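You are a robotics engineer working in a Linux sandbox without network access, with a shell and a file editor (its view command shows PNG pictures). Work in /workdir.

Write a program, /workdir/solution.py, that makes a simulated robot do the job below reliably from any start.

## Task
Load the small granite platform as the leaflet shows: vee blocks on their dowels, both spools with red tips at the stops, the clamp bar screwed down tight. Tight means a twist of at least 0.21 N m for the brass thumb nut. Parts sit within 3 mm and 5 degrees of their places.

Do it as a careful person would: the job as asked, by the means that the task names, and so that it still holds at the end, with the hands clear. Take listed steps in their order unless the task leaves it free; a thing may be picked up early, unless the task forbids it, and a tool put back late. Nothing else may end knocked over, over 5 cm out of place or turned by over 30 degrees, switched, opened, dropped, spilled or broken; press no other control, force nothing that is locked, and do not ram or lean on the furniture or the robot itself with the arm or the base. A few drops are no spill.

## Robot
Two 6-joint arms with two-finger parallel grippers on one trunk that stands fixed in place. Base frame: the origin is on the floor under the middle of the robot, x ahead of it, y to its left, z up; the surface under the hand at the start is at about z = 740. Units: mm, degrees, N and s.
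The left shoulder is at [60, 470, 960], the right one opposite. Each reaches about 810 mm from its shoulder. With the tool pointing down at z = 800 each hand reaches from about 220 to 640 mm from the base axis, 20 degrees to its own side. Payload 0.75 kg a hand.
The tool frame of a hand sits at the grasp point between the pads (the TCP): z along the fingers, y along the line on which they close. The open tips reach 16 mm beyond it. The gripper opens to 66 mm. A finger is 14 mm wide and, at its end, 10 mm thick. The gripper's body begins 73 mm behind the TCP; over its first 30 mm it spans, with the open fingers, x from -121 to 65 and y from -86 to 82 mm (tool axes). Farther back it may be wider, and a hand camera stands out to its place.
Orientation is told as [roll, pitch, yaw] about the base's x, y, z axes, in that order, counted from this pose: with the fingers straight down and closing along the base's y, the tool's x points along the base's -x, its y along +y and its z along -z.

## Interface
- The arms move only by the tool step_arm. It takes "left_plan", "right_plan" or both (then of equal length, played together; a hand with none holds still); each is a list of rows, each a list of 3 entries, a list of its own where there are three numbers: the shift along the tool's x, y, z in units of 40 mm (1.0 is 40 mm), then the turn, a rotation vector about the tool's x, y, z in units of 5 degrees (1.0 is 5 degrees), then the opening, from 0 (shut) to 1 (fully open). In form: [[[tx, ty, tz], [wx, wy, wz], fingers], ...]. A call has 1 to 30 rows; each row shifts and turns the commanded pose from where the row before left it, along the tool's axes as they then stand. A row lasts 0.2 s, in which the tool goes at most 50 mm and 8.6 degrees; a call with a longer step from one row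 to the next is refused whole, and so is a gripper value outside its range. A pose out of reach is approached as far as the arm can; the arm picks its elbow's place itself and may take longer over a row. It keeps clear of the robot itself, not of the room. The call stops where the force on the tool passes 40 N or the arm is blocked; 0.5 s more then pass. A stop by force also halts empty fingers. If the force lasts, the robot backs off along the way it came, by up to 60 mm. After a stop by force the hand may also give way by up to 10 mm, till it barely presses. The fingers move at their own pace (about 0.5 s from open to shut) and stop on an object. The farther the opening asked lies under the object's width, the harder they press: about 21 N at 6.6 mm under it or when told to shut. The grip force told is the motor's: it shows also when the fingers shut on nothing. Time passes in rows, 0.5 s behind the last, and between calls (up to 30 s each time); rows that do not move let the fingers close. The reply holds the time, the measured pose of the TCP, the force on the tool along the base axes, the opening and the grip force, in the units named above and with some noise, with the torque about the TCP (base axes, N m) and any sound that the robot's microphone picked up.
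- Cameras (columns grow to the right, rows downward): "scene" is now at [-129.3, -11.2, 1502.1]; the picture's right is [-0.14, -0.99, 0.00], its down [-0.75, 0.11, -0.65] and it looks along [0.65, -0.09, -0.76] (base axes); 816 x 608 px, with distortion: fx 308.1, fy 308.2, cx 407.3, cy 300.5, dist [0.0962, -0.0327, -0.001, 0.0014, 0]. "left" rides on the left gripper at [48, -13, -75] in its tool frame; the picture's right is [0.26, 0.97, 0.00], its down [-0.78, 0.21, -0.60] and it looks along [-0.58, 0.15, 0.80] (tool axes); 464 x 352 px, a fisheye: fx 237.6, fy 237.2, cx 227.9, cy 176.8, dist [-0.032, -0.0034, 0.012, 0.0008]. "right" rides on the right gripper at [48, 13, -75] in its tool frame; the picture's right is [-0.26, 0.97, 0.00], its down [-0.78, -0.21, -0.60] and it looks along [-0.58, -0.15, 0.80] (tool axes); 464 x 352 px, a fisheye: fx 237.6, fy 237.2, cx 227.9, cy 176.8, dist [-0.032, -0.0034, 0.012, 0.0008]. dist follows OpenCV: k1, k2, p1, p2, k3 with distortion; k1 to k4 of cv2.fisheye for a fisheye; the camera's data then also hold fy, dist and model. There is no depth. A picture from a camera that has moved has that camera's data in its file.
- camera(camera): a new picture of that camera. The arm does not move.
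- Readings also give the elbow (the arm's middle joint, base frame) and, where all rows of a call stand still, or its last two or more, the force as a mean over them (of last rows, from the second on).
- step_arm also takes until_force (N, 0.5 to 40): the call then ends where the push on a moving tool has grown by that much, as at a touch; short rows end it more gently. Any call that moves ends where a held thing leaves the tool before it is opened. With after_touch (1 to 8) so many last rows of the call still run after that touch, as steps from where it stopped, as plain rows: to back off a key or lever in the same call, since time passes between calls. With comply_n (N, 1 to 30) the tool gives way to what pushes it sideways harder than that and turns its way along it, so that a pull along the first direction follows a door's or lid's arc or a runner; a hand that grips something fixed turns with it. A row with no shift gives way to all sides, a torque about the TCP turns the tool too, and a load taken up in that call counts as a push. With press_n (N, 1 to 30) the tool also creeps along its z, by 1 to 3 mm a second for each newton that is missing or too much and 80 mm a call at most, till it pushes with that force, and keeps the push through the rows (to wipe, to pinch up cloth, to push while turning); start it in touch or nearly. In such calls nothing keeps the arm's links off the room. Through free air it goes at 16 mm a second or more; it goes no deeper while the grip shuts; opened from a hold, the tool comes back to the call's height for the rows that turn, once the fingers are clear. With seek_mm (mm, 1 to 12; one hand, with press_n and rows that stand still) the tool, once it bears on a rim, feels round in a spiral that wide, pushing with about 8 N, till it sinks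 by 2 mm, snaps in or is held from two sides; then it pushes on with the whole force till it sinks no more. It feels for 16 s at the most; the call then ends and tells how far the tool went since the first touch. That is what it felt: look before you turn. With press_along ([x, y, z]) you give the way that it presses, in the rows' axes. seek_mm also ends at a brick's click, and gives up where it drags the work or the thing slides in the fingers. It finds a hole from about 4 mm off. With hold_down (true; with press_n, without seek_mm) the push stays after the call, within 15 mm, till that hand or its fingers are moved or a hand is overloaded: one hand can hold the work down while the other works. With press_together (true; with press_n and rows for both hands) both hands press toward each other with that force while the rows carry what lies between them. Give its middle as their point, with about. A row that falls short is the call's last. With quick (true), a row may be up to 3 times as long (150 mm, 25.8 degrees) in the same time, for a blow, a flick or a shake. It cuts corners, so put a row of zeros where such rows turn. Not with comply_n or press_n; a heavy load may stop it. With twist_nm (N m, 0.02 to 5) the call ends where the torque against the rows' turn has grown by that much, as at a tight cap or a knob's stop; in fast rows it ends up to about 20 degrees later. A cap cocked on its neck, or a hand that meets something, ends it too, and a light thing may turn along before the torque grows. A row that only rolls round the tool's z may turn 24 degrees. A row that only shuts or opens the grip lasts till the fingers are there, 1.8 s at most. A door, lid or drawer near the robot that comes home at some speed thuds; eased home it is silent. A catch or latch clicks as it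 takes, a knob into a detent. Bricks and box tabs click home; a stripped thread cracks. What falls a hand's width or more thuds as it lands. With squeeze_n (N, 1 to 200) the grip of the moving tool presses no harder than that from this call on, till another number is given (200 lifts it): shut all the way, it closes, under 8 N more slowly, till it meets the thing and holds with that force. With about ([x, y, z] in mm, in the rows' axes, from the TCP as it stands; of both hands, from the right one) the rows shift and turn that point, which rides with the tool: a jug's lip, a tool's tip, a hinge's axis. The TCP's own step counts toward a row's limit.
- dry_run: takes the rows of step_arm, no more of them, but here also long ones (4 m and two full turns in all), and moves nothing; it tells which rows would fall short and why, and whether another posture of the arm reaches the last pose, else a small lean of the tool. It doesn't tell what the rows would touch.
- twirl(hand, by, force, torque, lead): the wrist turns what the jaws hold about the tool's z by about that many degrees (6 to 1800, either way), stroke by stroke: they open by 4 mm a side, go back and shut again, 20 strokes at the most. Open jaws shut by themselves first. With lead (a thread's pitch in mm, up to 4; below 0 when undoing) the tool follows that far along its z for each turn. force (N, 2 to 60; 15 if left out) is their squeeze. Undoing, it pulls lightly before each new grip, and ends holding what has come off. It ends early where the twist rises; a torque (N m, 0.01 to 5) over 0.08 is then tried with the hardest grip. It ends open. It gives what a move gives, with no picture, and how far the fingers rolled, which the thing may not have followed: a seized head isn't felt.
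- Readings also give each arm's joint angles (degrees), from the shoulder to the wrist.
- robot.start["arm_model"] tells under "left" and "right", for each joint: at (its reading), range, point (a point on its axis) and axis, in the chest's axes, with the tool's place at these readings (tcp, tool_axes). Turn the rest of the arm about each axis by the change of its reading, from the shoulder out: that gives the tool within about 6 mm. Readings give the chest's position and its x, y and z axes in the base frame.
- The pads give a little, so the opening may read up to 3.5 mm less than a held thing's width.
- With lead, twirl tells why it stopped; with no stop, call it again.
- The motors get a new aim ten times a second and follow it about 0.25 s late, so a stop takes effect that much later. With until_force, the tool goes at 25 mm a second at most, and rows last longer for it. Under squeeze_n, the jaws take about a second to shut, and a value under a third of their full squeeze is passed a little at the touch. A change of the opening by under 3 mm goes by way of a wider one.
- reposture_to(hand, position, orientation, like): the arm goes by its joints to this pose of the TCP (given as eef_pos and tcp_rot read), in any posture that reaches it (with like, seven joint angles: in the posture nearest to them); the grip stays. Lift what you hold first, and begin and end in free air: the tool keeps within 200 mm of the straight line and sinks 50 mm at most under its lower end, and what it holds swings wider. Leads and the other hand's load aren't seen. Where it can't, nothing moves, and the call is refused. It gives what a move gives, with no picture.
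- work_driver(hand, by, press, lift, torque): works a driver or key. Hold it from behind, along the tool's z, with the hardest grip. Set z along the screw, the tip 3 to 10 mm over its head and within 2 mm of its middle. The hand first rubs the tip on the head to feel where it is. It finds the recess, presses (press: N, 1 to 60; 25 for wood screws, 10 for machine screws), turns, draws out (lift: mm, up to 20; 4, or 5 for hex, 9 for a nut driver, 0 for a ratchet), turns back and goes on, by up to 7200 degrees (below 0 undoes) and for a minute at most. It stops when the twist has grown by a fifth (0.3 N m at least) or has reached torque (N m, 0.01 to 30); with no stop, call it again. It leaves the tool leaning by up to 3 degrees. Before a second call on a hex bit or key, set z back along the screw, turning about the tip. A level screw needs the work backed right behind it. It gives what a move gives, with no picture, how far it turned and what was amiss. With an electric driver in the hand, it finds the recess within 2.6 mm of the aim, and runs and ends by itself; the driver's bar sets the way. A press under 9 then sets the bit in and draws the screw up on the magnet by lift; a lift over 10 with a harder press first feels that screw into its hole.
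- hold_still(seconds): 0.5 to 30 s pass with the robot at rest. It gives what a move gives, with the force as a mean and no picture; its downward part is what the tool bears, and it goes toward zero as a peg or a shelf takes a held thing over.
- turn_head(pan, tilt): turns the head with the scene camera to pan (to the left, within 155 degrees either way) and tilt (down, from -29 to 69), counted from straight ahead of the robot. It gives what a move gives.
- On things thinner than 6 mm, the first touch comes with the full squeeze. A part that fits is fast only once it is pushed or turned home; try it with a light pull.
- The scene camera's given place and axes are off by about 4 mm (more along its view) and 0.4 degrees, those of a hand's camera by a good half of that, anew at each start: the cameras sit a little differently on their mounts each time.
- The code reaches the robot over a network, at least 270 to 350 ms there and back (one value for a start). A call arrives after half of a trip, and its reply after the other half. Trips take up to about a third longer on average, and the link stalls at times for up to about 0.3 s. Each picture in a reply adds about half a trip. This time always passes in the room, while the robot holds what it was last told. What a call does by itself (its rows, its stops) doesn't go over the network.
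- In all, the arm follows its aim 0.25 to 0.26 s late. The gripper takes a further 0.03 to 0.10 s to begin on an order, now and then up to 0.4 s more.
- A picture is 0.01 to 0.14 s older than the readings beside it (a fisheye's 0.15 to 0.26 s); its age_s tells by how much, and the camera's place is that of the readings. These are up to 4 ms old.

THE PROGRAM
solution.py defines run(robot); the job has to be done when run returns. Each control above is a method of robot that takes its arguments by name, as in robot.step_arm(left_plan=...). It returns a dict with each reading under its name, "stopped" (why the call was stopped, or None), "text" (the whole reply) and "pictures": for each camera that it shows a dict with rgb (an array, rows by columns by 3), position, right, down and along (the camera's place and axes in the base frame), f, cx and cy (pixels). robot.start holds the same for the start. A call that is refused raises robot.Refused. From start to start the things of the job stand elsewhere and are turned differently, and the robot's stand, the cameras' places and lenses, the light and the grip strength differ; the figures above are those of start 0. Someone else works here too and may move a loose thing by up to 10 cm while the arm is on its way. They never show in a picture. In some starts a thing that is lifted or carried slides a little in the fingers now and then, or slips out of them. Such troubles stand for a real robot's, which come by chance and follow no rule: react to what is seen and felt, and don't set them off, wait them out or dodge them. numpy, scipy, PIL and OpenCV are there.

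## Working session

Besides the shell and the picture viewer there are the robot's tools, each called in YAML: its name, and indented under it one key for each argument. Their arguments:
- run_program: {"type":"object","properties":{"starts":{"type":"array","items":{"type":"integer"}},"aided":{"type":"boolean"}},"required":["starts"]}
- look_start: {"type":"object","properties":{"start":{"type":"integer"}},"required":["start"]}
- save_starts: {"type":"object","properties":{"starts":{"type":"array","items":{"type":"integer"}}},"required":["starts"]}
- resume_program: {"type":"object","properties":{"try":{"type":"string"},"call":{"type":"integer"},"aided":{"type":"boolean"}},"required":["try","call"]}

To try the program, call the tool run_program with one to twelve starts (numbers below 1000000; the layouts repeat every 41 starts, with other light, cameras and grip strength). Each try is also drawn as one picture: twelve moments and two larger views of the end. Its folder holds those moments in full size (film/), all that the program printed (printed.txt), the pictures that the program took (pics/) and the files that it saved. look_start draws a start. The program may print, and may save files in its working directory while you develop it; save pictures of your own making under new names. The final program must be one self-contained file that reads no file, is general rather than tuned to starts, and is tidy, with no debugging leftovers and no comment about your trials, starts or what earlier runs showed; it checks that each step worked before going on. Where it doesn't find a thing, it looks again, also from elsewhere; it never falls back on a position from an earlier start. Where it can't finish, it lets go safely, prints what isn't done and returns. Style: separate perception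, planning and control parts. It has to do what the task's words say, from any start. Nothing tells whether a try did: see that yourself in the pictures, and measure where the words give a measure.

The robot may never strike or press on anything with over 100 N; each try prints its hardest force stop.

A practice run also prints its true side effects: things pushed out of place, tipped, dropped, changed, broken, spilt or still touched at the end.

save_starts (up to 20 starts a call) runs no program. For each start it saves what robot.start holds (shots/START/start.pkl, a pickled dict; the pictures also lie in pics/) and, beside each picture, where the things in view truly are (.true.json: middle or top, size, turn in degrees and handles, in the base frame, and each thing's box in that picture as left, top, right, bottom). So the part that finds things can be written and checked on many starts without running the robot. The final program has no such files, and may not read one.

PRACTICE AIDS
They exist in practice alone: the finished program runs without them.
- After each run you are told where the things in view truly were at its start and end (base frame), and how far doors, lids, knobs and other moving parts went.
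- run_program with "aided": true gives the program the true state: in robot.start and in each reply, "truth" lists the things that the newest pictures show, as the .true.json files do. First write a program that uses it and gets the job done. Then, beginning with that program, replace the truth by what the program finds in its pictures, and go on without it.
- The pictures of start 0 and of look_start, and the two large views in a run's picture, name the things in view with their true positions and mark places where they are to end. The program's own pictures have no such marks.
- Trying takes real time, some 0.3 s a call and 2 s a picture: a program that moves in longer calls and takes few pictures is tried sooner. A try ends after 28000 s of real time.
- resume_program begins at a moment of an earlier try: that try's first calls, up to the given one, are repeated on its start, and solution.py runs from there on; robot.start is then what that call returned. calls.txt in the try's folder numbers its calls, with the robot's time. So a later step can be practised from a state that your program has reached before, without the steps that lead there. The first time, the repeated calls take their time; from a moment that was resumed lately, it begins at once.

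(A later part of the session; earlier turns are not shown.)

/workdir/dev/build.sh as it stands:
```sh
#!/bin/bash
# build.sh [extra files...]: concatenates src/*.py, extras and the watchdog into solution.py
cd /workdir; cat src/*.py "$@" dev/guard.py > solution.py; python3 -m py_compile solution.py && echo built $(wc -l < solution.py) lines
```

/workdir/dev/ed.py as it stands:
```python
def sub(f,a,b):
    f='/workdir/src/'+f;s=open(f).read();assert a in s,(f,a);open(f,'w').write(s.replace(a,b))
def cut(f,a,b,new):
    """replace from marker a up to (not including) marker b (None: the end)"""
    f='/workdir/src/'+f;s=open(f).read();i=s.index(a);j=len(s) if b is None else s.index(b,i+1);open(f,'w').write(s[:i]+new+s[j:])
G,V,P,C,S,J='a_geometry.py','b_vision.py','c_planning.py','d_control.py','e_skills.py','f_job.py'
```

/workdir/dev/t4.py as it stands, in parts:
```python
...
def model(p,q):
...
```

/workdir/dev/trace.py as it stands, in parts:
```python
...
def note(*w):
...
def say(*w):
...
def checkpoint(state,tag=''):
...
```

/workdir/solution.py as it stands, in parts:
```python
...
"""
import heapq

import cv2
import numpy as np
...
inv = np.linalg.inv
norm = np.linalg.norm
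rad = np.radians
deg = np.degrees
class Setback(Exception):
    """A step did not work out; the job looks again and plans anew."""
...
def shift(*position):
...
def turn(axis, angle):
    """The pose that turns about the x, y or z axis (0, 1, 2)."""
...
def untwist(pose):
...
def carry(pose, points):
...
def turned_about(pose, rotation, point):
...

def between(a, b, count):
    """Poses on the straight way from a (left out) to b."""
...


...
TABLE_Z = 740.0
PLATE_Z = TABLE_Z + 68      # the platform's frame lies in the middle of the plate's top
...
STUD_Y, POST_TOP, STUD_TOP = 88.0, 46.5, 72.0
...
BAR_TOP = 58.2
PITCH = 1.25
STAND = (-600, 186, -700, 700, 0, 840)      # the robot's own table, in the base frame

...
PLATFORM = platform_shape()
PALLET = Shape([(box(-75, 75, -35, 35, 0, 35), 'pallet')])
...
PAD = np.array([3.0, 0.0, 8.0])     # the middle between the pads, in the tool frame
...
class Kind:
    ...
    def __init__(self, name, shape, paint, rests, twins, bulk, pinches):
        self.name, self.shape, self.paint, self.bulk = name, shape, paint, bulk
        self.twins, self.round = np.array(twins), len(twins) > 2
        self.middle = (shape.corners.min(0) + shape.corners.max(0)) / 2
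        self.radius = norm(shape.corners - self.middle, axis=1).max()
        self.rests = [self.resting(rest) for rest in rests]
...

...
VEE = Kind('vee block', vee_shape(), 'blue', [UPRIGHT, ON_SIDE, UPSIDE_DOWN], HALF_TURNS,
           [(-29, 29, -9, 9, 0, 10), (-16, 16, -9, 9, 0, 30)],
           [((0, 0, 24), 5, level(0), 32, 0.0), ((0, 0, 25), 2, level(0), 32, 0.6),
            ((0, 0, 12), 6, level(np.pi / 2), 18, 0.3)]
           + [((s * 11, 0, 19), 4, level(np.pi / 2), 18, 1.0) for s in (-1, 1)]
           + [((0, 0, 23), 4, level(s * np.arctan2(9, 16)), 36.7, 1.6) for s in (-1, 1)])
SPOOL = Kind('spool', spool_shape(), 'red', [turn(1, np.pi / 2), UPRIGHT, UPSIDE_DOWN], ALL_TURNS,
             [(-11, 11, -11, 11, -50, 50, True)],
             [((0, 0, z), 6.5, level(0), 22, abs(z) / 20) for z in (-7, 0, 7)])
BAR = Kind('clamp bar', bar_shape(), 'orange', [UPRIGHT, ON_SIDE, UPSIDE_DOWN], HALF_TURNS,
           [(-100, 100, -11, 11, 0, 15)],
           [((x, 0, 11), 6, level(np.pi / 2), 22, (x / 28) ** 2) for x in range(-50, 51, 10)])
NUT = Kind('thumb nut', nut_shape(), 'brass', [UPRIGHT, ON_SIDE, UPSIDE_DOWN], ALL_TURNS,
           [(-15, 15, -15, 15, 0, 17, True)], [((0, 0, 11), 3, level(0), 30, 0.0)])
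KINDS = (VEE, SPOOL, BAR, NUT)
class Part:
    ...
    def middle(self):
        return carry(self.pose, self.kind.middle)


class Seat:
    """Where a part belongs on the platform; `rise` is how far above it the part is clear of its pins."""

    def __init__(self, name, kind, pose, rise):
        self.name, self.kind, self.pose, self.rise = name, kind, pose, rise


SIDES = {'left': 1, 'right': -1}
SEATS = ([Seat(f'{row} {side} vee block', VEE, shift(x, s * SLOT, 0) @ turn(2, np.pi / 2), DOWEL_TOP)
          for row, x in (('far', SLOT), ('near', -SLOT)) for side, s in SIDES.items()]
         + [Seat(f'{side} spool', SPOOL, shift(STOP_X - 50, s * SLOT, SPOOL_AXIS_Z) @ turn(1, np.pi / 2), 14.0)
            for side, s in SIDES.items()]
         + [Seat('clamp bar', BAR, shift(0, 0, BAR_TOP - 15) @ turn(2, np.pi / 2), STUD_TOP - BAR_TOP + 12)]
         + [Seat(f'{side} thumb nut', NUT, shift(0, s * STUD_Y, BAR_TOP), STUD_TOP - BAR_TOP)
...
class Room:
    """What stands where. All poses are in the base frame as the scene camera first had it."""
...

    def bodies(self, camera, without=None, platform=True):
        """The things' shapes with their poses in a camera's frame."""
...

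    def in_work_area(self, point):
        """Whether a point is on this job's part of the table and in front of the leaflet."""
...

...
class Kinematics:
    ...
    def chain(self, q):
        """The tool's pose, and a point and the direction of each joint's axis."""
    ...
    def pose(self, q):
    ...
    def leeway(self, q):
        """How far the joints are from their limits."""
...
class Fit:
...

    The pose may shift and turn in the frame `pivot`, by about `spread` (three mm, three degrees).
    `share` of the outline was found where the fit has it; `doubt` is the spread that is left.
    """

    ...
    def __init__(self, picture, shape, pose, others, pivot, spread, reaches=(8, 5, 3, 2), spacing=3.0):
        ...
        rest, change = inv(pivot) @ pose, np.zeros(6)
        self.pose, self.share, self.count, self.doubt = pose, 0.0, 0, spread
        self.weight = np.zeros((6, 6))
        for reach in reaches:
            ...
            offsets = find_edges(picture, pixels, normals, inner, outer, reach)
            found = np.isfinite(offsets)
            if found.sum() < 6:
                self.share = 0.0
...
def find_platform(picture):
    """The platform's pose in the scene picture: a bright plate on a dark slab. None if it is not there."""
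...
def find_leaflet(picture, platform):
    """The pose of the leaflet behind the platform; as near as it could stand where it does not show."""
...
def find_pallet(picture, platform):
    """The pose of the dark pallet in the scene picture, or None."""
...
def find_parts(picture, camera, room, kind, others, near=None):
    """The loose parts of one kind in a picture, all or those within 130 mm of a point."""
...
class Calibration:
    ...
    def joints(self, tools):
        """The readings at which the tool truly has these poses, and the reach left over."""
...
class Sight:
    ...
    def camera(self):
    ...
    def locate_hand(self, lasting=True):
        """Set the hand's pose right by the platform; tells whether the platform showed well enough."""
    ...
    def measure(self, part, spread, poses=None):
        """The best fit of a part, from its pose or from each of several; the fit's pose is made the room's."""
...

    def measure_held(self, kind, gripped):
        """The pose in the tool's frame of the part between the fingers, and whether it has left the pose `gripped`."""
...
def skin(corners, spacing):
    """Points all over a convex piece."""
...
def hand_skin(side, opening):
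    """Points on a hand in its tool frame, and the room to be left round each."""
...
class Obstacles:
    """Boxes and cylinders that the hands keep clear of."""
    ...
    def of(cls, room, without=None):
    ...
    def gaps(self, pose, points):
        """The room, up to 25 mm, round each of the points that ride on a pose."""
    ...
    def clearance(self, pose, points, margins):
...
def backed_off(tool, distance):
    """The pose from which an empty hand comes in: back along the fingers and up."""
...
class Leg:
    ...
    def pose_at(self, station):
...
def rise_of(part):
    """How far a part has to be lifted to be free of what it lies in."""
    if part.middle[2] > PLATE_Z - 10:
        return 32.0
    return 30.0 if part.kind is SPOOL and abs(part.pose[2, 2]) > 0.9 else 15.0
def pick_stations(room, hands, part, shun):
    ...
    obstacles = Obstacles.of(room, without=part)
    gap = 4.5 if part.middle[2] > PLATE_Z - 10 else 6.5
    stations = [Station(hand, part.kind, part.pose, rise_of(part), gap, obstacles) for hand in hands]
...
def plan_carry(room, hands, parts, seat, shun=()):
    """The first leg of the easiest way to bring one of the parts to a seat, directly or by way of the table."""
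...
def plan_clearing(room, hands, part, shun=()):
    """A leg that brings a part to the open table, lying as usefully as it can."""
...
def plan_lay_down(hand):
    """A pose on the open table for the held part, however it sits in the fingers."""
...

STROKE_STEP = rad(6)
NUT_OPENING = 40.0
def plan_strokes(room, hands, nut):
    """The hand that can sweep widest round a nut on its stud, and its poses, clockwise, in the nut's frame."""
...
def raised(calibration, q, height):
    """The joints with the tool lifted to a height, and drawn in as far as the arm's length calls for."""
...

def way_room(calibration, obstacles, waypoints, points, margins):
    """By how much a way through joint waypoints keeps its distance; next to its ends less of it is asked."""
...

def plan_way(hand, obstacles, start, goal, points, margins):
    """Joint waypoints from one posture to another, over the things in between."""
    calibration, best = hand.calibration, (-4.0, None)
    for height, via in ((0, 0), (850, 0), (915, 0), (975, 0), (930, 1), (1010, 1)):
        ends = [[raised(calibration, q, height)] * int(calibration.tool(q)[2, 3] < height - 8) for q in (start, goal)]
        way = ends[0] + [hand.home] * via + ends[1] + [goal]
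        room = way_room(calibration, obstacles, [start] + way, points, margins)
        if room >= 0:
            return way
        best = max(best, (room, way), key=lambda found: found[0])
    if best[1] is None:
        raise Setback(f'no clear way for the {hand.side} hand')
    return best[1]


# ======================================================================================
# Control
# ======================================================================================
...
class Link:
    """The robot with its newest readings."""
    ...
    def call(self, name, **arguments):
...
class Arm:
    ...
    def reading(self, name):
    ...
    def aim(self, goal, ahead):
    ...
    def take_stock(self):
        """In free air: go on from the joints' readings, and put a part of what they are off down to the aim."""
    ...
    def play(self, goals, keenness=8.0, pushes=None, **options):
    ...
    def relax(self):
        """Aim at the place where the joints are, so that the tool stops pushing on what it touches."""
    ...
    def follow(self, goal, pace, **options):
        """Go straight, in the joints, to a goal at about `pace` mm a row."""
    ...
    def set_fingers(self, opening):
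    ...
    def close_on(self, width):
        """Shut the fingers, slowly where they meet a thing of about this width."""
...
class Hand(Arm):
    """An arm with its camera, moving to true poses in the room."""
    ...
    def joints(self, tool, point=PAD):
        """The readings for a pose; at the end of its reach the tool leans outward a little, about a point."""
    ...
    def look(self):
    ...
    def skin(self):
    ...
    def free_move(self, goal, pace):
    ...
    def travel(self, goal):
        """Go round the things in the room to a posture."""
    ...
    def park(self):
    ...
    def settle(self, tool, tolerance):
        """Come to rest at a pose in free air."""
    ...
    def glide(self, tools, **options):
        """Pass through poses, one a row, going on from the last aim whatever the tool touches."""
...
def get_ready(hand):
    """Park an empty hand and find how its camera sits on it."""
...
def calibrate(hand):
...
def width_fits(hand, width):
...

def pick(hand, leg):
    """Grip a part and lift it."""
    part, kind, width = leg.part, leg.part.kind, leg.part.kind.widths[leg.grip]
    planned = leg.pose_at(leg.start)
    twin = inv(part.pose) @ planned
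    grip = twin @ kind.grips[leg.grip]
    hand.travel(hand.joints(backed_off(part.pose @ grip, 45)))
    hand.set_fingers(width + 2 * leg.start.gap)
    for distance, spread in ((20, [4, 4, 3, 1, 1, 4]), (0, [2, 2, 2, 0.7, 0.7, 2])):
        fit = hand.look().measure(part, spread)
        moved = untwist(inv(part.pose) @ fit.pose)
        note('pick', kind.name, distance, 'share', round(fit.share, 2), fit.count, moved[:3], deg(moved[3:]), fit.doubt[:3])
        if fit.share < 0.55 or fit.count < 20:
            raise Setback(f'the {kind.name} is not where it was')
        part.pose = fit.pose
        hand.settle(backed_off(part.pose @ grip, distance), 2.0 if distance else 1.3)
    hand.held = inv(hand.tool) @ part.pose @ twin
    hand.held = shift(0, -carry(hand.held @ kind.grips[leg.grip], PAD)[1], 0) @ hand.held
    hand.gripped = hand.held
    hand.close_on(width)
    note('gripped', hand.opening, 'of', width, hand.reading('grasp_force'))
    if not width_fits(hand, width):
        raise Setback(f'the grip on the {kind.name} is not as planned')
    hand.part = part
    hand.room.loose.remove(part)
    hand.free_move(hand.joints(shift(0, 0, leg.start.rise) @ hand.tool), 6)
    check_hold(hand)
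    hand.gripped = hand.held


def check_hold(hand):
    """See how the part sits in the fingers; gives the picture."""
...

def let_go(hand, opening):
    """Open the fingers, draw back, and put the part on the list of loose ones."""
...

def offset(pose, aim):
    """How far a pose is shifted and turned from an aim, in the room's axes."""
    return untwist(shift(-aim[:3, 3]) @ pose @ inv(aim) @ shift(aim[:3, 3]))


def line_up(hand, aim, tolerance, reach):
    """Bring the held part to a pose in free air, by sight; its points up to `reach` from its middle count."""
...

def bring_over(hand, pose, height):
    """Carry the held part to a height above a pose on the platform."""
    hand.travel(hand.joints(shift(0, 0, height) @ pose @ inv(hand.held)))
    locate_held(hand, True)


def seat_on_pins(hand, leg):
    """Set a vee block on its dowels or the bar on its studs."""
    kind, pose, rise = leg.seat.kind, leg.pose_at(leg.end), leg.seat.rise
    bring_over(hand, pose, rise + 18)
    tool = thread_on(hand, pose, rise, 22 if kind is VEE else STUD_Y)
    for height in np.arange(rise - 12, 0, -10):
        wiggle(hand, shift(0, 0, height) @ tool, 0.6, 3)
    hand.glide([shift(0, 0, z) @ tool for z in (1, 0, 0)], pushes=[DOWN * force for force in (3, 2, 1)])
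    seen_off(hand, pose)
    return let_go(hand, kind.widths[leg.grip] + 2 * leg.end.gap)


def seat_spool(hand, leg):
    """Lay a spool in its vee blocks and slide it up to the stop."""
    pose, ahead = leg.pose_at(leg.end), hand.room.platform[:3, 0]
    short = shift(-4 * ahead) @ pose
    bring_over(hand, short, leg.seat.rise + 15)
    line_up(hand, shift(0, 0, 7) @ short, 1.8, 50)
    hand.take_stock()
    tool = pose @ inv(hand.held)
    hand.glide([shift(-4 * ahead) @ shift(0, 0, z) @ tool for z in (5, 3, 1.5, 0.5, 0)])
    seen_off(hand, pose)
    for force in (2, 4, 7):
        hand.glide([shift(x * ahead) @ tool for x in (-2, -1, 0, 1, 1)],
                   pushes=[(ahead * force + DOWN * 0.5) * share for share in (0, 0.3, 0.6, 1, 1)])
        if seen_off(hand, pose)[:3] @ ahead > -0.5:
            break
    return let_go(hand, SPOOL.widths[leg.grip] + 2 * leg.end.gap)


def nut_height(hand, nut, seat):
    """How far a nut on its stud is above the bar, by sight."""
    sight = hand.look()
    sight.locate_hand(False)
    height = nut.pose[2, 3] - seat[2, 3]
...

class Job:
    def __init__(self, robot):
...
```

```bash
cd /workdir; cat > /tmp/e.py <<'E'
exec(open('/workdir/dev/ed.py').read())
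cut(P,"def plan_way",None,'''def plan_way(hand, obstacles, start, goal, points, margins):
    """Joint waypoints from one posture to another, as low over the things in between as may be."""
    calibration, best = hand.calibration, (-4.0, None)
    ways = [[goal]]
    for height in (800, 850, 890, 915, 940, 975, 1010):
        first, last = ([raised(calibration, q, height)] * int(calibration.tool(q)[2, 3] < height - 8) for q in (start, goal))
        ways += [way + [goal] for way in ([last, first, first + last] if first and last else [first + last]) if way]
        ways += [first + [hand.home] + last + [goal]] * (height > 950)
    for way in ways:
        room = way_room(calibration, obstacles, [start] + way, points, margins, best[0])
        if room >= 0:
            return way
        best = max(best, (room, way), key=lambda found: found[0])
    if best[1] is None:
        raise Setback(f'no clear way for the {hand.side} hand')
    return best[1]
''')
cut(P,"def way_room","def plan_way",'''def way_room(calibration, obstacles, waypoints, points, margins, least):
    """By how much a way keeps its distance, unless it is under `least`; next to its ends less of it is asked."""
    tools = []
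    for a, b in zip(waypoints, waypoints[1:]):
        count = int(np.abs((b - a) * [650, 650, 500, 250, 250, 130]).max() / 14) + 1
        tools += [calibration.tool(a + (b - a) * k / count) for k in range(count)]
    tools.append(calibration.tool(waypoints[-1]))
    first, last = (obstacles.clearance(tools[k], points, margins) for k in (0, -1))
    gone = np.r_[0, np.cumsum(norm(np.diff([tool[:3, 3] for tool in tools], axis=0), axis=1))]
    asked = np.minimum(np.minimum(first + 0.12 * gone, last + 0.12 * (gone[-1] - gone)) - 3, 14)
    room = np.inf
    for k in np.argsort(np.arange(len(tools)) % 5, kind='stable'):
        room = min(room, obstacles.clearance(tools[k], points, margins) - asked[k])
        if room < least:
            break
    return room


''')
sub(P,"STROKE_STEP = rad(6)",'''def plan_first_turn(hand, tool, stud):
    """Poses that turn a held nut clockwise about its stud, as far as the arm has room for."""
    obstacles, tools = Obstacles.of(hand.room), [tool]
    for angle in rad(np.arange(6, 91, 6)):
        turned = turned_about(tool, turn(2, -angle), stud)
        q, left = hand.calibration.joints(turned)
        if left < 16 or hand.model.leeway(q) < rad(3) or obstacles.clearance(turned, *hand_skin(hand.side, NUT_OPENING)) < 1:
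            break
        tools.append(turned)
    return tools


STROKE_STEP = rad(6)''')
# ---------------- skills
cut(S,"def pick(","def check_hold",'''def pick(hand, leg):
    """Grip a part and lift it."""
    part, kind, width = leg.part, leg.part.kind, leg.part.kind.widths[leg.grip]
    twin = inv(part.pose) @ leg.pose_at(leg.start)
    grip = twin @ kind.grips[leg.grip]
    hand.travel(hand.joints(backed_off(part.pose @ grip, 45)))
    hand.set_fingers(width + 2 * leg.start.gap)
    lean = 6 if part.on_platform else 1
    for distance, spread in ((20, [4, 4, 3, lean, lean, 4]), (0, [2, 2, 2, 0.7 * lean, 0.7 * lean, 2])):
        fit = hand.look().measure(part, spread)
        moved = offset(fit.pose, part.pose)
        note('pick', kind.name, distance, 'share', round(fit.share, 2), fit.count, moved[:3], deg(moved[3:]), fit.doubt[:3])
        if fit.share < kind.least_share or fit.count < 20:
            raise Setback(f'the {kind.name} is not where it was')
        part.pose = fit.pose
        hand.settle(backed_off(part.pose @ grip, distance), 2.0 if distance else 1.3)
    hand.held = inv(hand.tool) @ part.pose @ twin
    hand.held = shift(0, -carry(hand.held @ kind.grips[leg.grip], PAD)[1], 0) @ hand.held
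    hand.gripped = hand.held
    hand.close_on(width)
    note('gripped', hand.opening, 'of', width, hand.reading('grasp_force'))
    if not width_fits(hand, width):
        raise Setback(f'the grip on the {kind.name} is not as planned')
    hand.part = part
    hand.room.loose.remove(part)
    hand.free_move(hand.joints(shift(0, 0, leg.start.rise) @ hand.tool), 6)
    check_hold(hand)
    hand.gripped = hand.held


''')
cut(S,"def let_go","def line_up",'''def draw_back(hand):
    """Move the fingers back and up, as far as the arm allows."""
    tools = np.array([backed_off(hand.tool, distance) for distance in (2, 5, 10, 18, 30, 45)])
    q, left = hand.calibration.joints(tools)
    if ((left > 3) & (hand.model.leeway(q) > rad(-1))).all():
        hand.play(list(q))
    else:
        hand.follow(raised(hand.calibration, hand.q, hand.tool[2, 3] + 40), 8)


def let_go(hand, gap):
    """Open the fingers, draw back, and put the part on the list of loose ones."""
    part = hand.part
    part.pose, hand.part = hand.tool @ hand.held, None
    hand.room.loose.append(part)
    hand.relax()
    hand.set_fingers(hand.opening + 1 + 2 * gap)
    draw_back(hand)
    return part


def lay_down(hand, pose, seen=True):
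    """Set the held part on the table; with `seen` false it is not known how it sits in the fingers."""
    hand.travel(hand.joints(shift(0, 0, 22) @ pose @ inv(hand.held)))
    if seen:
        check_hold(hand)
        hand.settle(shift(0, 0, 8) @ pose @ inv(hand.held), 2.5)
    tool = pose @ inv(hand.held)
    hand.take_stock()
    for z in np.arange(2 if seen else 17, -14, -3):
        hand.glide([shift(0, 0, z + 1.5) @ tool, shift(0, 0, z) @ tool])
        note('  lower', z, round(hand.tool[2, 3] - tool[2, 3], 1), hand.reading('ft_force'))
        if hand.tool[2, 3] - tool[2, 3] > z + 3.5:
            break
    return let_go(hand, 6.5)


def come_free(hand):
    """After a setback: draw back from whatever the hand is at, and lay down what it holds."""
    if hand.opening < 8:
        hand.part = None
    if hand.part is None:
        if Obstacles.of(hand.room).clearance(hand.tool, *hand.skin()) < 15:
            hand.relax()
            hand.set_fingers(max(hand.fingers, hand.opening + 8))
            draw_back(hand)
        return
    hand.follow(raised(hand.calibration, hand.q, hand.tool[2, 3] + 30), 6)
    held = hand.look().measure_held(hand.part.kind, hand.gripped)[0]
    if held is not None:
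        hand.held = hand.gripped = held
    lay_down(hand, plan_lay_down(hand), held is not None)


''')
sub(G,"def between(",'''def offset(pose, aim):
    """How far a pose is shifted and turned from an aim, in the room's axes."""
    return untwist(shift(-aim[:3, 3]) @ pose @ inv(aim) @ shift(aim[:3, 3]))


def between(''')
sub(G,"""        return carry(self.pose, self.kind.middle)

""","""        return carry(self.pose, self.kind.middle)

    @property
    def on_platform(self):
        return self.middle[2] > PLATE_Z - 4 and not (self.kind is SPOOL and abs(self.pose[2, 2]) > 0.9)

""")
sub(G,"        self.twins, self.round = np.array(twins), len(twins) > 2\n","        self.twins, self.round = np.array(twins), len(twins) > 2\n        self.least_share = 0.42 if self.round else 0.55\n")
sub(P,"    if part.middle[2] > PLATE_Z - 10:\n","    if part.on_platform:\n")
sub(P,"gap = 4.5 if part.middle[2] > PLATE_Z - 10 else 6.5","gap = 4.5 if part.on_platform else 6.5")
cut(S,"def bring_over","def nut_height",'''def bring_over(hand, pose, height):
    """Carry the held part to a height above a pose on the platform."""
    hand.travel(hand.joints(shift(0, 0, height) @ pose @ inv(hand.held)))
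    locate_held(hand, True)
    tool = pose @ inv(hand.held)
    if Obstacles.of(hand.room).gaps(tool, hand_skin(hand.side, hand.opening + 4)[0]).min() < 0:
        raise Setback(f'the {hand.part.kind.name} has slid too far in the fingers')


def seat_on_pins(hand, seat, pose):
    """Set a vee block on its dowels or the bar on its studs."""
    bring_over(hand, pose, seat.rise + 18)
    tool = thread_on(hand, pose, seat.rise, 22 if seat.kind is VEE else STUD_Y)
    for height in np.arange(seat.rise - 12, 0, -10):
        wiggle(hand, shift(0, 0, height) @ tool, 0.6, 3)
    hand.glide([shift(0, 0, z) @ tool for z in (1, 0, 0)], pushes=[DOWN * force for force in (3, 2, 1)])
    return let_go(hand, 3.5)


def seat_spool(hand, seat, pose):
    """Lay a spool in its vee blocks and slide it up to the stop."""
    ahead = hand.room.platform[:3, 0]
    short = shift(-4 * ahead) @ pose
    bring_over(hand, short, seat.rise + 15)
    line_up(hand, shift(0, 0, 7) @ short, 1.8, 50)
    hand.take_stock()
    tool = pose @ inv(hand.held)
    hand.glide([shift(-4 * ahead) @ shift(0, 0, z) @ tool for z in (5, 3, 1.5, 0.5, 0)])
    seen_off(hand, pose)
    for force in (2, 4, 7):
        hand.glide([shift(x * ahead) @ tool for x in (-2, -1, 0, 1, 1)],
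                   pushes=[(ahead * force + DOWN * 0.5) * share for share in (0, 0.3, 0.6, 1, 1)])
        if seen_off(hand, pose)[:3] @ ahead > -0.5:
            break
    return let_go(hand, 3.5)


def start_nut(hand, seat, pose):
    """Set a nut on its stud and give it a first turn before letting go."""
    bring_over(hand, pose, seat.rise + 18)
    tool = shift(0, 0, THREAD_START) @ thread_on(hand, pose, seat.rise, 4)
    tools = plan_first_turn(hand, tool, pose[:3, 3])
    hand.glide(tools, pushes=[DOWN * 3] * len(tools))
    off = seen_off(hand, pose)
    if off[2] > THREAD_START + 2.5 or norm(off[:2]) > 2.2:
        raise Setback('the nut has not caught on its stud')
    return let_go(hand, 4.5)


''')
sub(G,"PITCH = 1.25\n","PITCH, THREAD_START = 1.25, 8.3     # a nut runs down its stud from this height over the bar\n")
cut(J,"class Job",None,'''PLACERS = {VEE: seat_on_pins, SPOOL: seat_spool, BAR: seat_on_pins, NUT: start_nut}
LOOKOUTS = [(-130, 0), (0, -215), (0, 215), (0, 0), (130, -170), (130, 170), (-170, -280), (-170, 280), (60, -380), (60, 420)]
MOST_SETBACKS = 24


class Job:
    def __init__(self, robot):
        self.link = Link(robot)
        self.hands = [Hand(self.link, side) for side in SIDES]
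        self.room = None
        self.tight = set()          # the seats whose nuts are tight
        self.reviewed = set()       # the seats that were filled at the last look over the platform
        self.grip, self.shun = [], []

    # ---- looking

    def set_up(self):
        for hand in self.hands:
            get_ready(hand)
        for pan, tilt in ((None, None), (0, 48), (15, 42), (-15, 42)):
            if pan is not None:
                self.link.call('turn_head', pan=pan, tilt=tilt)
            picture = self.link.picture('scene')
            platform = find_platform(picture)
            if platform is not None:
                break
        else:
            raise Setback('the platform is not in sight')
        self.room = Room(platform, find_leaflet(picture, platform))
        self.survey(picture)
        for hand in self.hands:
            hand.room = self.room
        for hand in self.hands:
            calibrate(self.use(hand))

    def survey(self, picture):
        """List the loose things in a picture of the scene camera."""
        room = self.room
        pallet = find_pallet(picture, room.platform)
        room.pallet, room.loose = room.pallet if pallet is None else pallet, []
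        others = room.bodies(picture.pose)
        room.loose = [part for kind in KINDS for part in find_parts(picture, picture.pose, room, kind, others)]
        note('survey', [(p.kind.name, p.middle.round().tolist(), round(p.pose[2, 2])) for p in room.loose])

    def parts_in(self, sight, kind, near=None):
        """The loose parts of a kind in a hand's picture, each measured closely."""
        found = []
        others = sight.covers + self.room.bodies(sight.camera, without_loose=kind)
        for part in find_parts(sight.picture, sight.camera, self.room, kind, others, near):
            self.room.loose = [old for old in self.room.loose if old.kind is not kind or norm(old.middle - part.middle) > 25]
            spread = [4, 4, 6, 10, 10, 5] if part.on_platform else [3, 3, 1, 0.5, 0.5, 4]
            fit = sight.measure(part, spread, [part.pose] + part.lookalikes)
            note('  found', kind.name, round(fit.share, 2), fit.count, part.middle, fit.pose[2])
            part.pose = fit.pose if fit.share > 0.3 else part.pose
            self.room.loose.append(part)
            found.append(part)
        return found

    def inspect(self, hand, part):
        """Look at a loose part from near by."""
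        sight = look_at(self.use(hand), part.middle, 190)
        if sight is None:
            return part
        if part.on_platform:
            sight.locate_hand()
            fit = sight.measure(part, [3, 3, 4, 5, 5, 4])
            if fit.share > part.kind.least_share + 0.15:
                part.pose = fit.pose
                return part
        self.room.loose.remove(part)
        found = self.parts_in(sight, part.kind, part.middle)
        found = min(found, key=lambda other: norm(other.middle - part.middle), default=None)
        if found is None or norm(found.middle - part.middle) > 30:
            raise Setback(f'the {part.kind.name} is not where it was')
        return found

    def search(self, kind):
        """Look round the platform with the hands' cameras for a part that the scene camera does not show."""
        for x, y in LOOKOUTS:
            point = carry(self.room.platform, [x, y, TABLE_Z - PLATE_Z])
            sight = look_at(self.use(self.nearest(point)), point, 260)
            if sight is not None and self.parts_in(sight, kind):
                return
        raise Setback(f'a {kind.name} is not to be found')

    def views_of_platform(self):
        middle = self.room.platform[:3, 3] + [0, 0, 20]
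        first = self.nearest(middle)
        for hand in [first] + [other for other in self.hands if other is not first]:
            outward = np.arctan2(*(middle - hand.model.shoulder)[1::-1])
            for swing, tilt in ((0, 15), (50 * SIDES[hand.side], 35)):
                sight = look_at(self.use(hand), middle, 190, outward + rad(swing), rad(tilt))
                if sight is not None and sight.locate_hand():
                    yield sight

    def review(self, seats, sights):
        """Make sure that parts are in their seats; those that are not, and what lies on them, count as loose again."""
        doubts = {seat: [] for seat in seats}
        for sight in sights:
            for seat in list(doubts):
                fit, verdict = sight.check_seat(seat)
                if verdict:
                    del doubts[seat]
                elif verdict is not None:
                    doubts[seat].append(fit)
            if not doubts:
                break
        wrong = [seat for seat, fits in doubts.items() if len(fits) > 1]
        for seat in wrong:
            part, fit = self.room.seated.pop(seat), max(doubts[seat], key=lambda fit: fit.share)
            self.tight.discard(seat)
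            if fit.share > part.kind.least_share:
                part.pose = fit.pose
                self.room.loose.append(part)
        return not wrong

    # ---- handling

    def nearest(self, point):
        return min(self.hands, key=lambda hand: norm(hand.model.shoulder - point))

    def use(self, hand):
        for other in self.hands:
            if other is not hand:
                other.park()
        return hand

    def take(self, leg):
        hand, kind = self.use(leg.hand), leg.part.kind
        note('leg', kind.name, hand.side, leg.grip // 72, leg.grip % 72 * 5, leg.seat and leg.seat.name, round(leg.total, 1))
        self.grip = [(hand, kind, leg.pose_at(leg.start) @ kind.grips[leg.grip])]
        pick(hand, leg)

    def fetch(self, seat):
        """Pick up a part for a seat, by way of the table if need be; gives the leg that ends at the seat."""
        if not any(part.kind is seat.kind for part in self.room.loose):
            self.search(seat.kind)
        parts = [part for part in self.room.loose if part.kind is seat.kind]
        parts = [part for part in parts if part.on_platform][:1] or parts
        for _ in range(4):
            leg = plan_carry(self.room, self.hands, parts, seat, self.shun)
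            leg = plan_carry(self.room, self.hands, [self.inspect(leg.hand, leg.part)], seat, self.shun)
            self.take(leg)
            if leg.seat:
                return leg
            parts = [lay_down(leg.hand, leg.pose_at(leg.end))]
        raise Setback(f'the {seat.kind.name} does not get to its seat')

    def fill(self, seat):
        leg = self.fetch(seat)
        part = PLACERS[seat.kind](leg.hand, seat, leg.pose_at(leg.end))
        self.room.loose.remove(part)
        part.pose = shift(0, 0, THREAD_START * (seat.kind is NUT)) @ self.room.platform @ seat.pose
        self.room.seated[seat] = part
        sight = leg.hand.look()
        sight.locate_hand(False)
        if not self.review([seat], itertools.chain([sight], self.views_of_platform())):
            raise Setback(f'the {seat.name} is not in its seat')
        self.grip = []

    def clear_away(self, part):
        leg = plan_clearing(self.room, self.hands, part, self.shun)
        self.take(leg)
        lay_down(leg.hand, leg.pose_at(leg.end))

    def tighten(self, seat):
        nut = self.room.seated[seat]
        hand, sweep = plan_strokes(self.room, self.hands, nut)
        screw_down(self.use(hand), nut, sweep)
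        self.tight.add(seat)

    def recover(self):
        """Free the hands and look at everything anew."""
        self.shun, self.grip = self.shun + self.grip, []
        for hand in self.hands:
            come_free(hand)
        known = [part for part in self.room.loose if part.on_platform]
        for hand in self.hands:
            hand.park()
        self.survey(self.link.picture('scene'))
        for part in known:
            twins = [other for other in self.room.loose if other.kind is part.kind and norm(other.middle - part.middle) < 30]
            if twins:
                self.room.loose = [other for other in self.room.loose if other not in twins] + [part]
        self.reviewed = set()

    def step(self):
        """Do the next thing that is to be done; tells whether the job is complete."""
        room = self.room
        empty = [seat for seat in SEATS if seat not in room.seated]
        slack = [seat for seat in room.seated if seat.kind is NUT and seat not in self.tight]
        stage_done = not slack and (not empty or empty[0].kind is BAR)
        if room.seated and self.reviewed != set(room.seated) and (stage_done or not self.reviewed):
            if not self.review(list(room.seated), self.views_of_platform()):
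                raise Setback('a part has left its seat')
            self.reviewed = set(room.seated)
        elif slack:
            self.tighten(slack[0])
        elif not empty:
            return True
        else:
            on_top = [seat for seat in room.seated if empty[0] in seat.rests_on]
            strays = [part for part in room.loose if part.on_platform and part.kind is not empty[0].kind]
            if on_top:
                self.unload(on_top[-1])
            elif strays:
                self.clear_away(strays[0])
            else:
                self.fill(empty[0])
                self.reviewed = self.reviewed or {None}
        return False

    def unload(self, seat):
        """Take a part off again, so as to get at a seat under it."""
        part = self.room.seated.pop(seat)
        self.room.loose.append(part)
        self.clear_away(part)

    def work(self):
        self.set_up()
        setbacks, shaken = 0, False
        for _ in range(200):
            try:
                if shaken:
                    self.recover()
                shaken = False
                if self.step():
                    return
            except Setback as setback:
                print(f'setback: {setback}')
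                note('SETBACK', setback)
                setbacks, shaken = setbacks + 1, True
                if setbacks > MOST_SETBACKS:
                    return

    def finish(self):
        """Leave the hands empty and clear, and tell what is not done."""
        for hand in self.hands:
            try:
                if hand.room is not None:
                    come_free(hand)
                    hand.park()
            except Setback as setback:
                print(f'setback: {setback}')
        seated = self.room.seated if self.room else {}
        left = [f'the {seat.name} is not in place' for seat in SEATS if seat not in seated]
        left += [f'the {seat.name} is not tight' for seat in seated if seat.kind is NUT and seat not in self.tight]
        print('not done: ' + '; '.join(left) if left else 'The platform is loaded and both nuts are tight.')


def run(robot):
    job = Job(robot)
    try:
        job.work()
    except Setback as setback:
        print(f'setback: {setback}')
    job.finish()
''')
sub(G,"import heapq\n","import heapq\nimport itertools\n")
sub(G,"""        self.name, self.kind, self.pose, self.rise = name, kind, pose, rise
""","""        self.name, self.kind, self.pose, self.rise = name, kind, pose, rise

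    @property
    def rests_on(self):
        \"\"\"The seats that cannot be filled while this one is.\"\"\"
        below = [seat for seat in SEATS if KINDS.index(seat.kind) < KINDS.index(self.kind)]
        return [seat for seat in below if self.kind is not SPOOL or seat.pose[1, 3] == self.pose[1, 3]]
""")
cut(G,"    def bodies(self","    def in_work_area",'''    def bodies(self, camera, without=None, without_loose=None, platform=True):
        """The things' shapes with their poses in a camera's frame, but for one part or the loose ones of a kind."""
        things = [(part.kind.shape, part.pose) for part in self.parts(without)
                  if part.kind is not without_loose or part not in self.loose]
        things += [(PLATFORM, self.platform)] * platform + [(PALLET, self.pallet)] * (self.pallet is not None)
        return [(shape, inv(camera) @ pose) for shape, pose in things]

''')
sub(V,"    def measure_held(",'''    def check_seat(self, seat):
        """The fit of the part in a seat, and whether it sits right; None where too little of it shows to tell."""
        part = self.room.seated[seat]
        fit = self.measure(part, [2, 2, 3, 2, 2, 2])
        off = offset(fit.pose, part.pose)
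        across = inv(part.pose)[:2, :3] @ off[3:] if seat.kind.round else off[3:]
        right = (fit.share > seat.kind.least_share and norm(off[:2]) < 2.3 and -3.5 < off[2] < 2.5 + 2 * (seat.kind is NUT)
                 and norm(across) < rad(4))
        note('  seat', seat.name, round(fit.share, 2), fit.count, fit.expected, off[:3], deg(off[3:]), fit.doubt[:3], right)
        return fit, right if fit.expected >= 30 else None

    def measure_held(''')
sub(V,"        self.pose, self.share, self.count, self.doubt = pose, 0.0, 0, spread\n","        self.pose, self.share, self.count, self.expected, self.doubt = pose, 0.0, 0, 0, spread\n")
sub(V,"            found = np.isfinite(offsets)\n            if found.sum() < 6:","            found, self.expected = np.isfinite(offsets), len(offsets)\n            if found.sum() < 6:")
sub(V,"    `share` of the outline was found where","    Of the `expected` points of the outline, `count`, or that `share`, were found where")
E
python3 /tmp/e.py; cat > dev/full.py <<'E'

LIMIT=3000
_step=Job.step
def _traced(self):
    checkpoint(self,'step');return _step(self)
Job.step=_traced
_fill,_tighten=Job.fill,Job.tighten
def _f(self,seat): _fill(self,seat);say('filled',seat.name)
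def _t(self,seat): _tighten(self,seat);say('tight',seat.name)
Job.fill,Job.tighten=_f,_t
MOST_SETBACKS=4
E
dev/build.sh dev/trace.py dev/full.py; python3 -m pyflakes solution.py 2>/dev/null | head; cat dev/t8.py; time python3 dev/t8.py 1 9
```

```text
built 2162 lines
exec(open('dev/lib.py').read())
NAMES={'blue vee block':VEE,'red-tipped spool':SPOOL,'orange clamp bar':BAR,'brass thumb nut':NUT}
class H:
    def __init__(s,side):
        s.side=side;m=Kinematics(side);M=inv(frame(np.array([[.26*SIDES[side],.97,0],[-.78,.21*SIDES[side],-.6],[-.58,.15*SIDES[side],.8]]).T,[48,-13*SIDES[side],-75]))
        s.calibration=Calibration(m,M,M);s.home=m.solve(tool_pose([330,250*SIDES[side],1000]))[0]
def room_of(s):
    st=pickle.load(open(f'shots/{s}/start.pkl','rb'));sc=Picture(st['pictures']['scene'])
    W=find_platform(sc);room=Room(W,find_leaflet(sc,W))
    for x in json.load(open(f'shots/{s}/pics/000_scene.true.json'))['things']:
        k=NAMES.get(x['name'])
        if k: room.loose.append(Part(k,shift(*x['centre'][:2],803 if k is SPOOL else 740)@turn(2,rad(x['yaw']))))
        if 'pallet' in x['name']: room.pallet=shift(*x['centre'][:2],740)@turn(2,rad(x['yaw']))
    return room
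def tilt(T): return int(deg(np.arccos(-T[2,2])))
if __name__=='__main__':
  hands=[H('left'),H('right')]
  for s in map(int,sys.argv[1:]):
    room=room_of(s);print('start',s,room.platform[:2,3].round())
    for seat in SEATS:
        parts=[p for p in room.loose if p.kind is seat.kind]
        for n in range(3):
            t=time.time();leg=plan_carry(room,hands,parts,seat)
            if leg is None: print('   ',seat.name,'NO PLAN');part=parts[0];break
            part=leg.part;parts=[part];g=seat.kind.grips[leg.grip];A=leg.pose_at(leg.start)@g;B=leg.pose_at(leg.end)@g;c=leg.hand.calibration
            t1=time.time();pts,mg=hand_skin(leg.hand.side,seat.kind.widths[leg.grip]);ps=carry(inv(g),part_skin(seat.kind))
            try: way=len(plan_way(leg.hand,Obstacles.of(room,part),c.joints(shift(0,0,leg.start.rise)@A)[0],c.joints(shift(0,0,leg.end.rise)@B)[0],np.r_[pts,ps],np.r_[mg,np.full(len(ps),2)]))
            except Setback: way='NO WAY'
            print('   ',seat.name,leg.hand.side,'pinch',leg.grip//72,'ang',leg.grip%72*5,'tilt',tilt(A),tilt(B),'left',int(c.joints(A)[1]),int(c.joints(B)[1]),'cam up' if B[2,0]>.2 else '','cost %.1f'%leg.total,'SEAT' if leg.seat else leg.pose_at(leg.end)[:2,3].round(),'way',way,'%.1f %.1f'%(t1-t,time.time()-t1))
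            part.pose=leg.pose_at(leg.end)
            if leg.seat:break
        part.pose=room.platform@seat.pose;room.loose.remove(part);room.seated[seat]=part
start 1 [594. -38.]
    far left vee block left pinch 4 ang 40 tilt 40 40 left 343 32 cam up cost 10.1 [ 389. -158.] way 3 2.2 0.4
    far left vee block right pinch 6 ang 310 tilt 50 50 left 266 21  cost 5.1 SEAT way 3 1.5 0.3
    far right vee block left pinch 6 ang 325 tilt 35 35 left 103 35  cost 10.9 [ 389. -134.] way 3 2.9 0.5
    far right vee block right pinch 1 ang 300 tilt 59 60 left 251 51  cost 5.1 SEAT way 4 1.8 0.5
    near left vee block left pinch 5 ang 325 tilt 35 35 left 75 35  cost 2.6 SEAT way 3 1.6 0.3
    near right vee block left pinch 2 ang 325 tilt 35 35 left 43 148  cost 7.0 [581. 322.] way 3 1.6 0.1
    near right vee block left pinch 5 ang 305 tilt 55 55 left 211 28  cost 4.5 SEAT way 3 1.6 0.3
    left spool left pinch 1 ang 295 tilt 64 25 left 149 64 cam up cost 6.3 [509. 346.] way 3 2.9 0.1
    left spool left pinch 0 ang 225 tilt 45 46 left 244 28  cost 2.5 SEAT way 3 1.7 0.3
    right spool right pinch 1 ang 50 tilt 50 40 left 159 311  cost 5.5 [ 437. -326.] way 3 1.5 0.2
    right spool right pinch 0 ang 115 tilt 24 28 left 111 44 cam up cost 1.0 SEAT way 3 0.1 0.4
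    clamp bar right pinch 0 ang 310 tilt 50 50 left 223 26  cost 5.7 SEAT way 4 2.5 0.4
    left thumb nut left pinch 0 ang 320 tilt 40 40 left 32 42  cost 2.3 SEAT way 2 0.1 0.5
    right thumb nut right pinch 0 ang 25 tilt 25 25 left 262 41 cam up cost 0.5 SEAT way 2 0.0 0.2
start 9 [596.  52.]
    far left vee block left pinch 0 ang 315 tilt 45 45 left 301 32  cost 5.1 SEAT way 3 2.8 0.2
    far right vee block left pinch 5 ang 310 tilt 50 50 left 277 29  cost 4.3 SEAT way 3 1.6 0.5
    near left vee block left pinch 0 ang 335 tilt 24 25 left 113 41  cost 0.5 SEAT way 3 0.1 0.2
    near right vee block left pinch 0 ang 40 tilt 40 40 left 329 23 cam up cost 2.4 SEAT way NO WAY 0.1 0.6
    left spool left pinch 1 ang 45 tilt 45 45 left 162 270  cost 4.7 [487. 316.] way 3 1.9 0.2
    left spool left pinch 0 ang 115 tilt 24 28 left 61 51 cam up cost 1.1 SEAT way 3 0.2 0.3
    right spool left pinch 1 ang 45 tilt 45 45 left 133 270  cost 5.7 [487. 316.] way 3 1.9 0.1
    right spool left pinch 1 ang 115 tilt 24 38 left 68 28 cam up cost 2.1 SEAT way 3 0.4 0.3
    clamp bar right pinch 5 ang 0 tilt 0 0 left 163 140  cost 7.8 [ 391. -140.] way 2 2.2 0.1
    clamp bar left pinch 0 ang 310 tilt 50 50 left 94 29  cost 5.6 SEAT way 2 2.2 0.3
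    left thumb nut left pinch 0 ang 340 tilt 19 20 left 43 33  cost 0.5 SEAT way 2 0.1 0.1
    right thumb nut right pinch 0 ang 320 tilt 40 40 left 116 42  cost 1.3 SEAT way 3 0.1 0.2
real	0m45.990s
user	0m45.349s
sys	0m0.405s
```

```bash
cd /workdir; wc -l src/*.py dev/*.py; cat dev/build.sh; cat dev/trace.py; cat dev/full.py
```

```text
   398 src/a_geometry.py
   525 src/b_vision.py
   368 src/c_planning.py
   219 src/d_control.py
   313 src/e_skills.py
   263 src/f_job.py
    41 dev/ba.py
    44 dev/ba2.py
    39 dev/base.py
    24 dev/camlib.py
    18 dev/e1.py
    27 dev/e2.py
    33 dev/e3.py
    24 dev/e4.py
     6 dev/ed.py
    91 dev/eng.py
    28 dev/fing.py
    11 dev/full.py
    21 dev/grip.py
    21 dev/guard.py
    22 dev/kin.py
    27 dev/lib.py
    80 dev/mod.py
    13 dev/mont.py
     1 dev/p.py
    24 dev/platdist.py
    11 dev/t1.py
    31 dev/t10.py
     9 dev/t11.py
    11 dev/t12.py
    14 dev/t13.py
     9 dev/t14.py
     6 dev/t15.py
    19 dev/t16.py
    19 dev/t17.py
     9 dev/t18.py
    10 dev/t2.py
    16 dev/t3.py
    20 dev/t4.py
    16 dev/t5.py
    21 dev/t6.py
     6 dev/t7.py
    32 dev/t8.py
    37 dev/t9.py
    44 dev/trace.py
    37 dev/x1.py
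    11 dev/x2.py
    21 dev/x3.py
    26 dev/x4.py
    32 dev/x5.py
    29 dev/x6.py
    20 dev/x7.py
     7 dev/x8.py
     8 dev/x9.py
    16 dev/zoom.py
  3228 total
#!/bin/bash
# build.sh [extra files...]: concatenates src/*.py, extras and the watchdog into solution.py
cd /workdir; cat src/*.py "$@" dev/guard.py > solution.py; python3 -m py_compile solution.py && echo built $(wc -l < solution.py) lines

import pickle as _pickle, sys as _sys2, types as _types, io as _io
np.set_printoptions(precision=1,suppress=True,linewidth=220)
_L=[None,0,None]
_log=open('log.txt','w')
def note(*w):
    print('[%d %s]'%(_L[1],_L[0].readings.get('clock') if _L[0] else ''),*w,file=_log,flush=True)
def say(*w):
    note(*w);print('[%d %s]'%(_L[1],_L[0].readings.get('clock') if _L[0] else ''),*w,flush=True)
_call=Link.call
def _counted(self,name,**a):
    _L[0]=self;_L[1]+=1
    r=_call(self,name,**a)
    if name=='camera':
        Image.fromarray(np.asarray(r['pictures'][a['camera']]['rgb'])[...,:3]).save('c%04d_%s.jpg'%(_L[1],a['camera']),quality=92)
    else:
        for s in SIDES:
            if s+'_plan' in a or a.get('hand')==s:
                note('      .',name,s,len(a.get(s+'_plan',())),np.array(r[s+'_eef_pos']),'F',np.array(r[s+'_ft_force']),'T',np.array(r[s+'_ft_torque'])*10,'o',r[s+'_opening'],r[s+'_grasp_force'],r['stopped'] or '',r.get('sound') or '')
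    return r
from PIL import Image
Link.call=_counted
def _shared():
    return list(KINDS)+list(SEATS)+[k.shape for k in KINDS]
def _module():
    m=_types.ModuleType(__name__);m.__dict__.update(globals());_sys2.modules[__name__]=m
def checkpoint(state,tag=''):
    _module();link=_L[0];sh=_shared()
    class P(_pickle.Pickler):
        def persistent_id(s,o):
            if o is link.robot: return 'robot'
            for i,x in enumerate(sh):
                if o is x: return i
    pics=link.readings.pop('pictures',None)
    with open('ck_%d.pkl'%_L[1],'wb') as f: P(f).dump((link,state))
    note('CHECKPOINT',tag)
def restore(robot,run,call):
    _module();sh=_shared()
    class U(_pickle.Unpickler):
        def persistent_load(s,i): return robot if i=='robot' else sh[i]
    link,state=U(open('/workdir/runs/%s/ck_%d.pkl'%(run,call),'rb')).load()
    _L[0],_L[1]=link,call
    link.readings.update(robot.start)
    return state

LIMIT=3000
_step=Job.step
def _traced(self):
    checkpoint(self,'step');return _step(self)
Job.step=_traced
_fill,_tighten=Job.fill,Job.tighten
def _f(self,seat): _fill(self,seat);say('filled',seat.name)
def _t(self,seat): _tighten(self,seat);say('tight',seat.name)
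Job.fill,Job.tighten=_f,_t
MOST_SETBACKS=4
```

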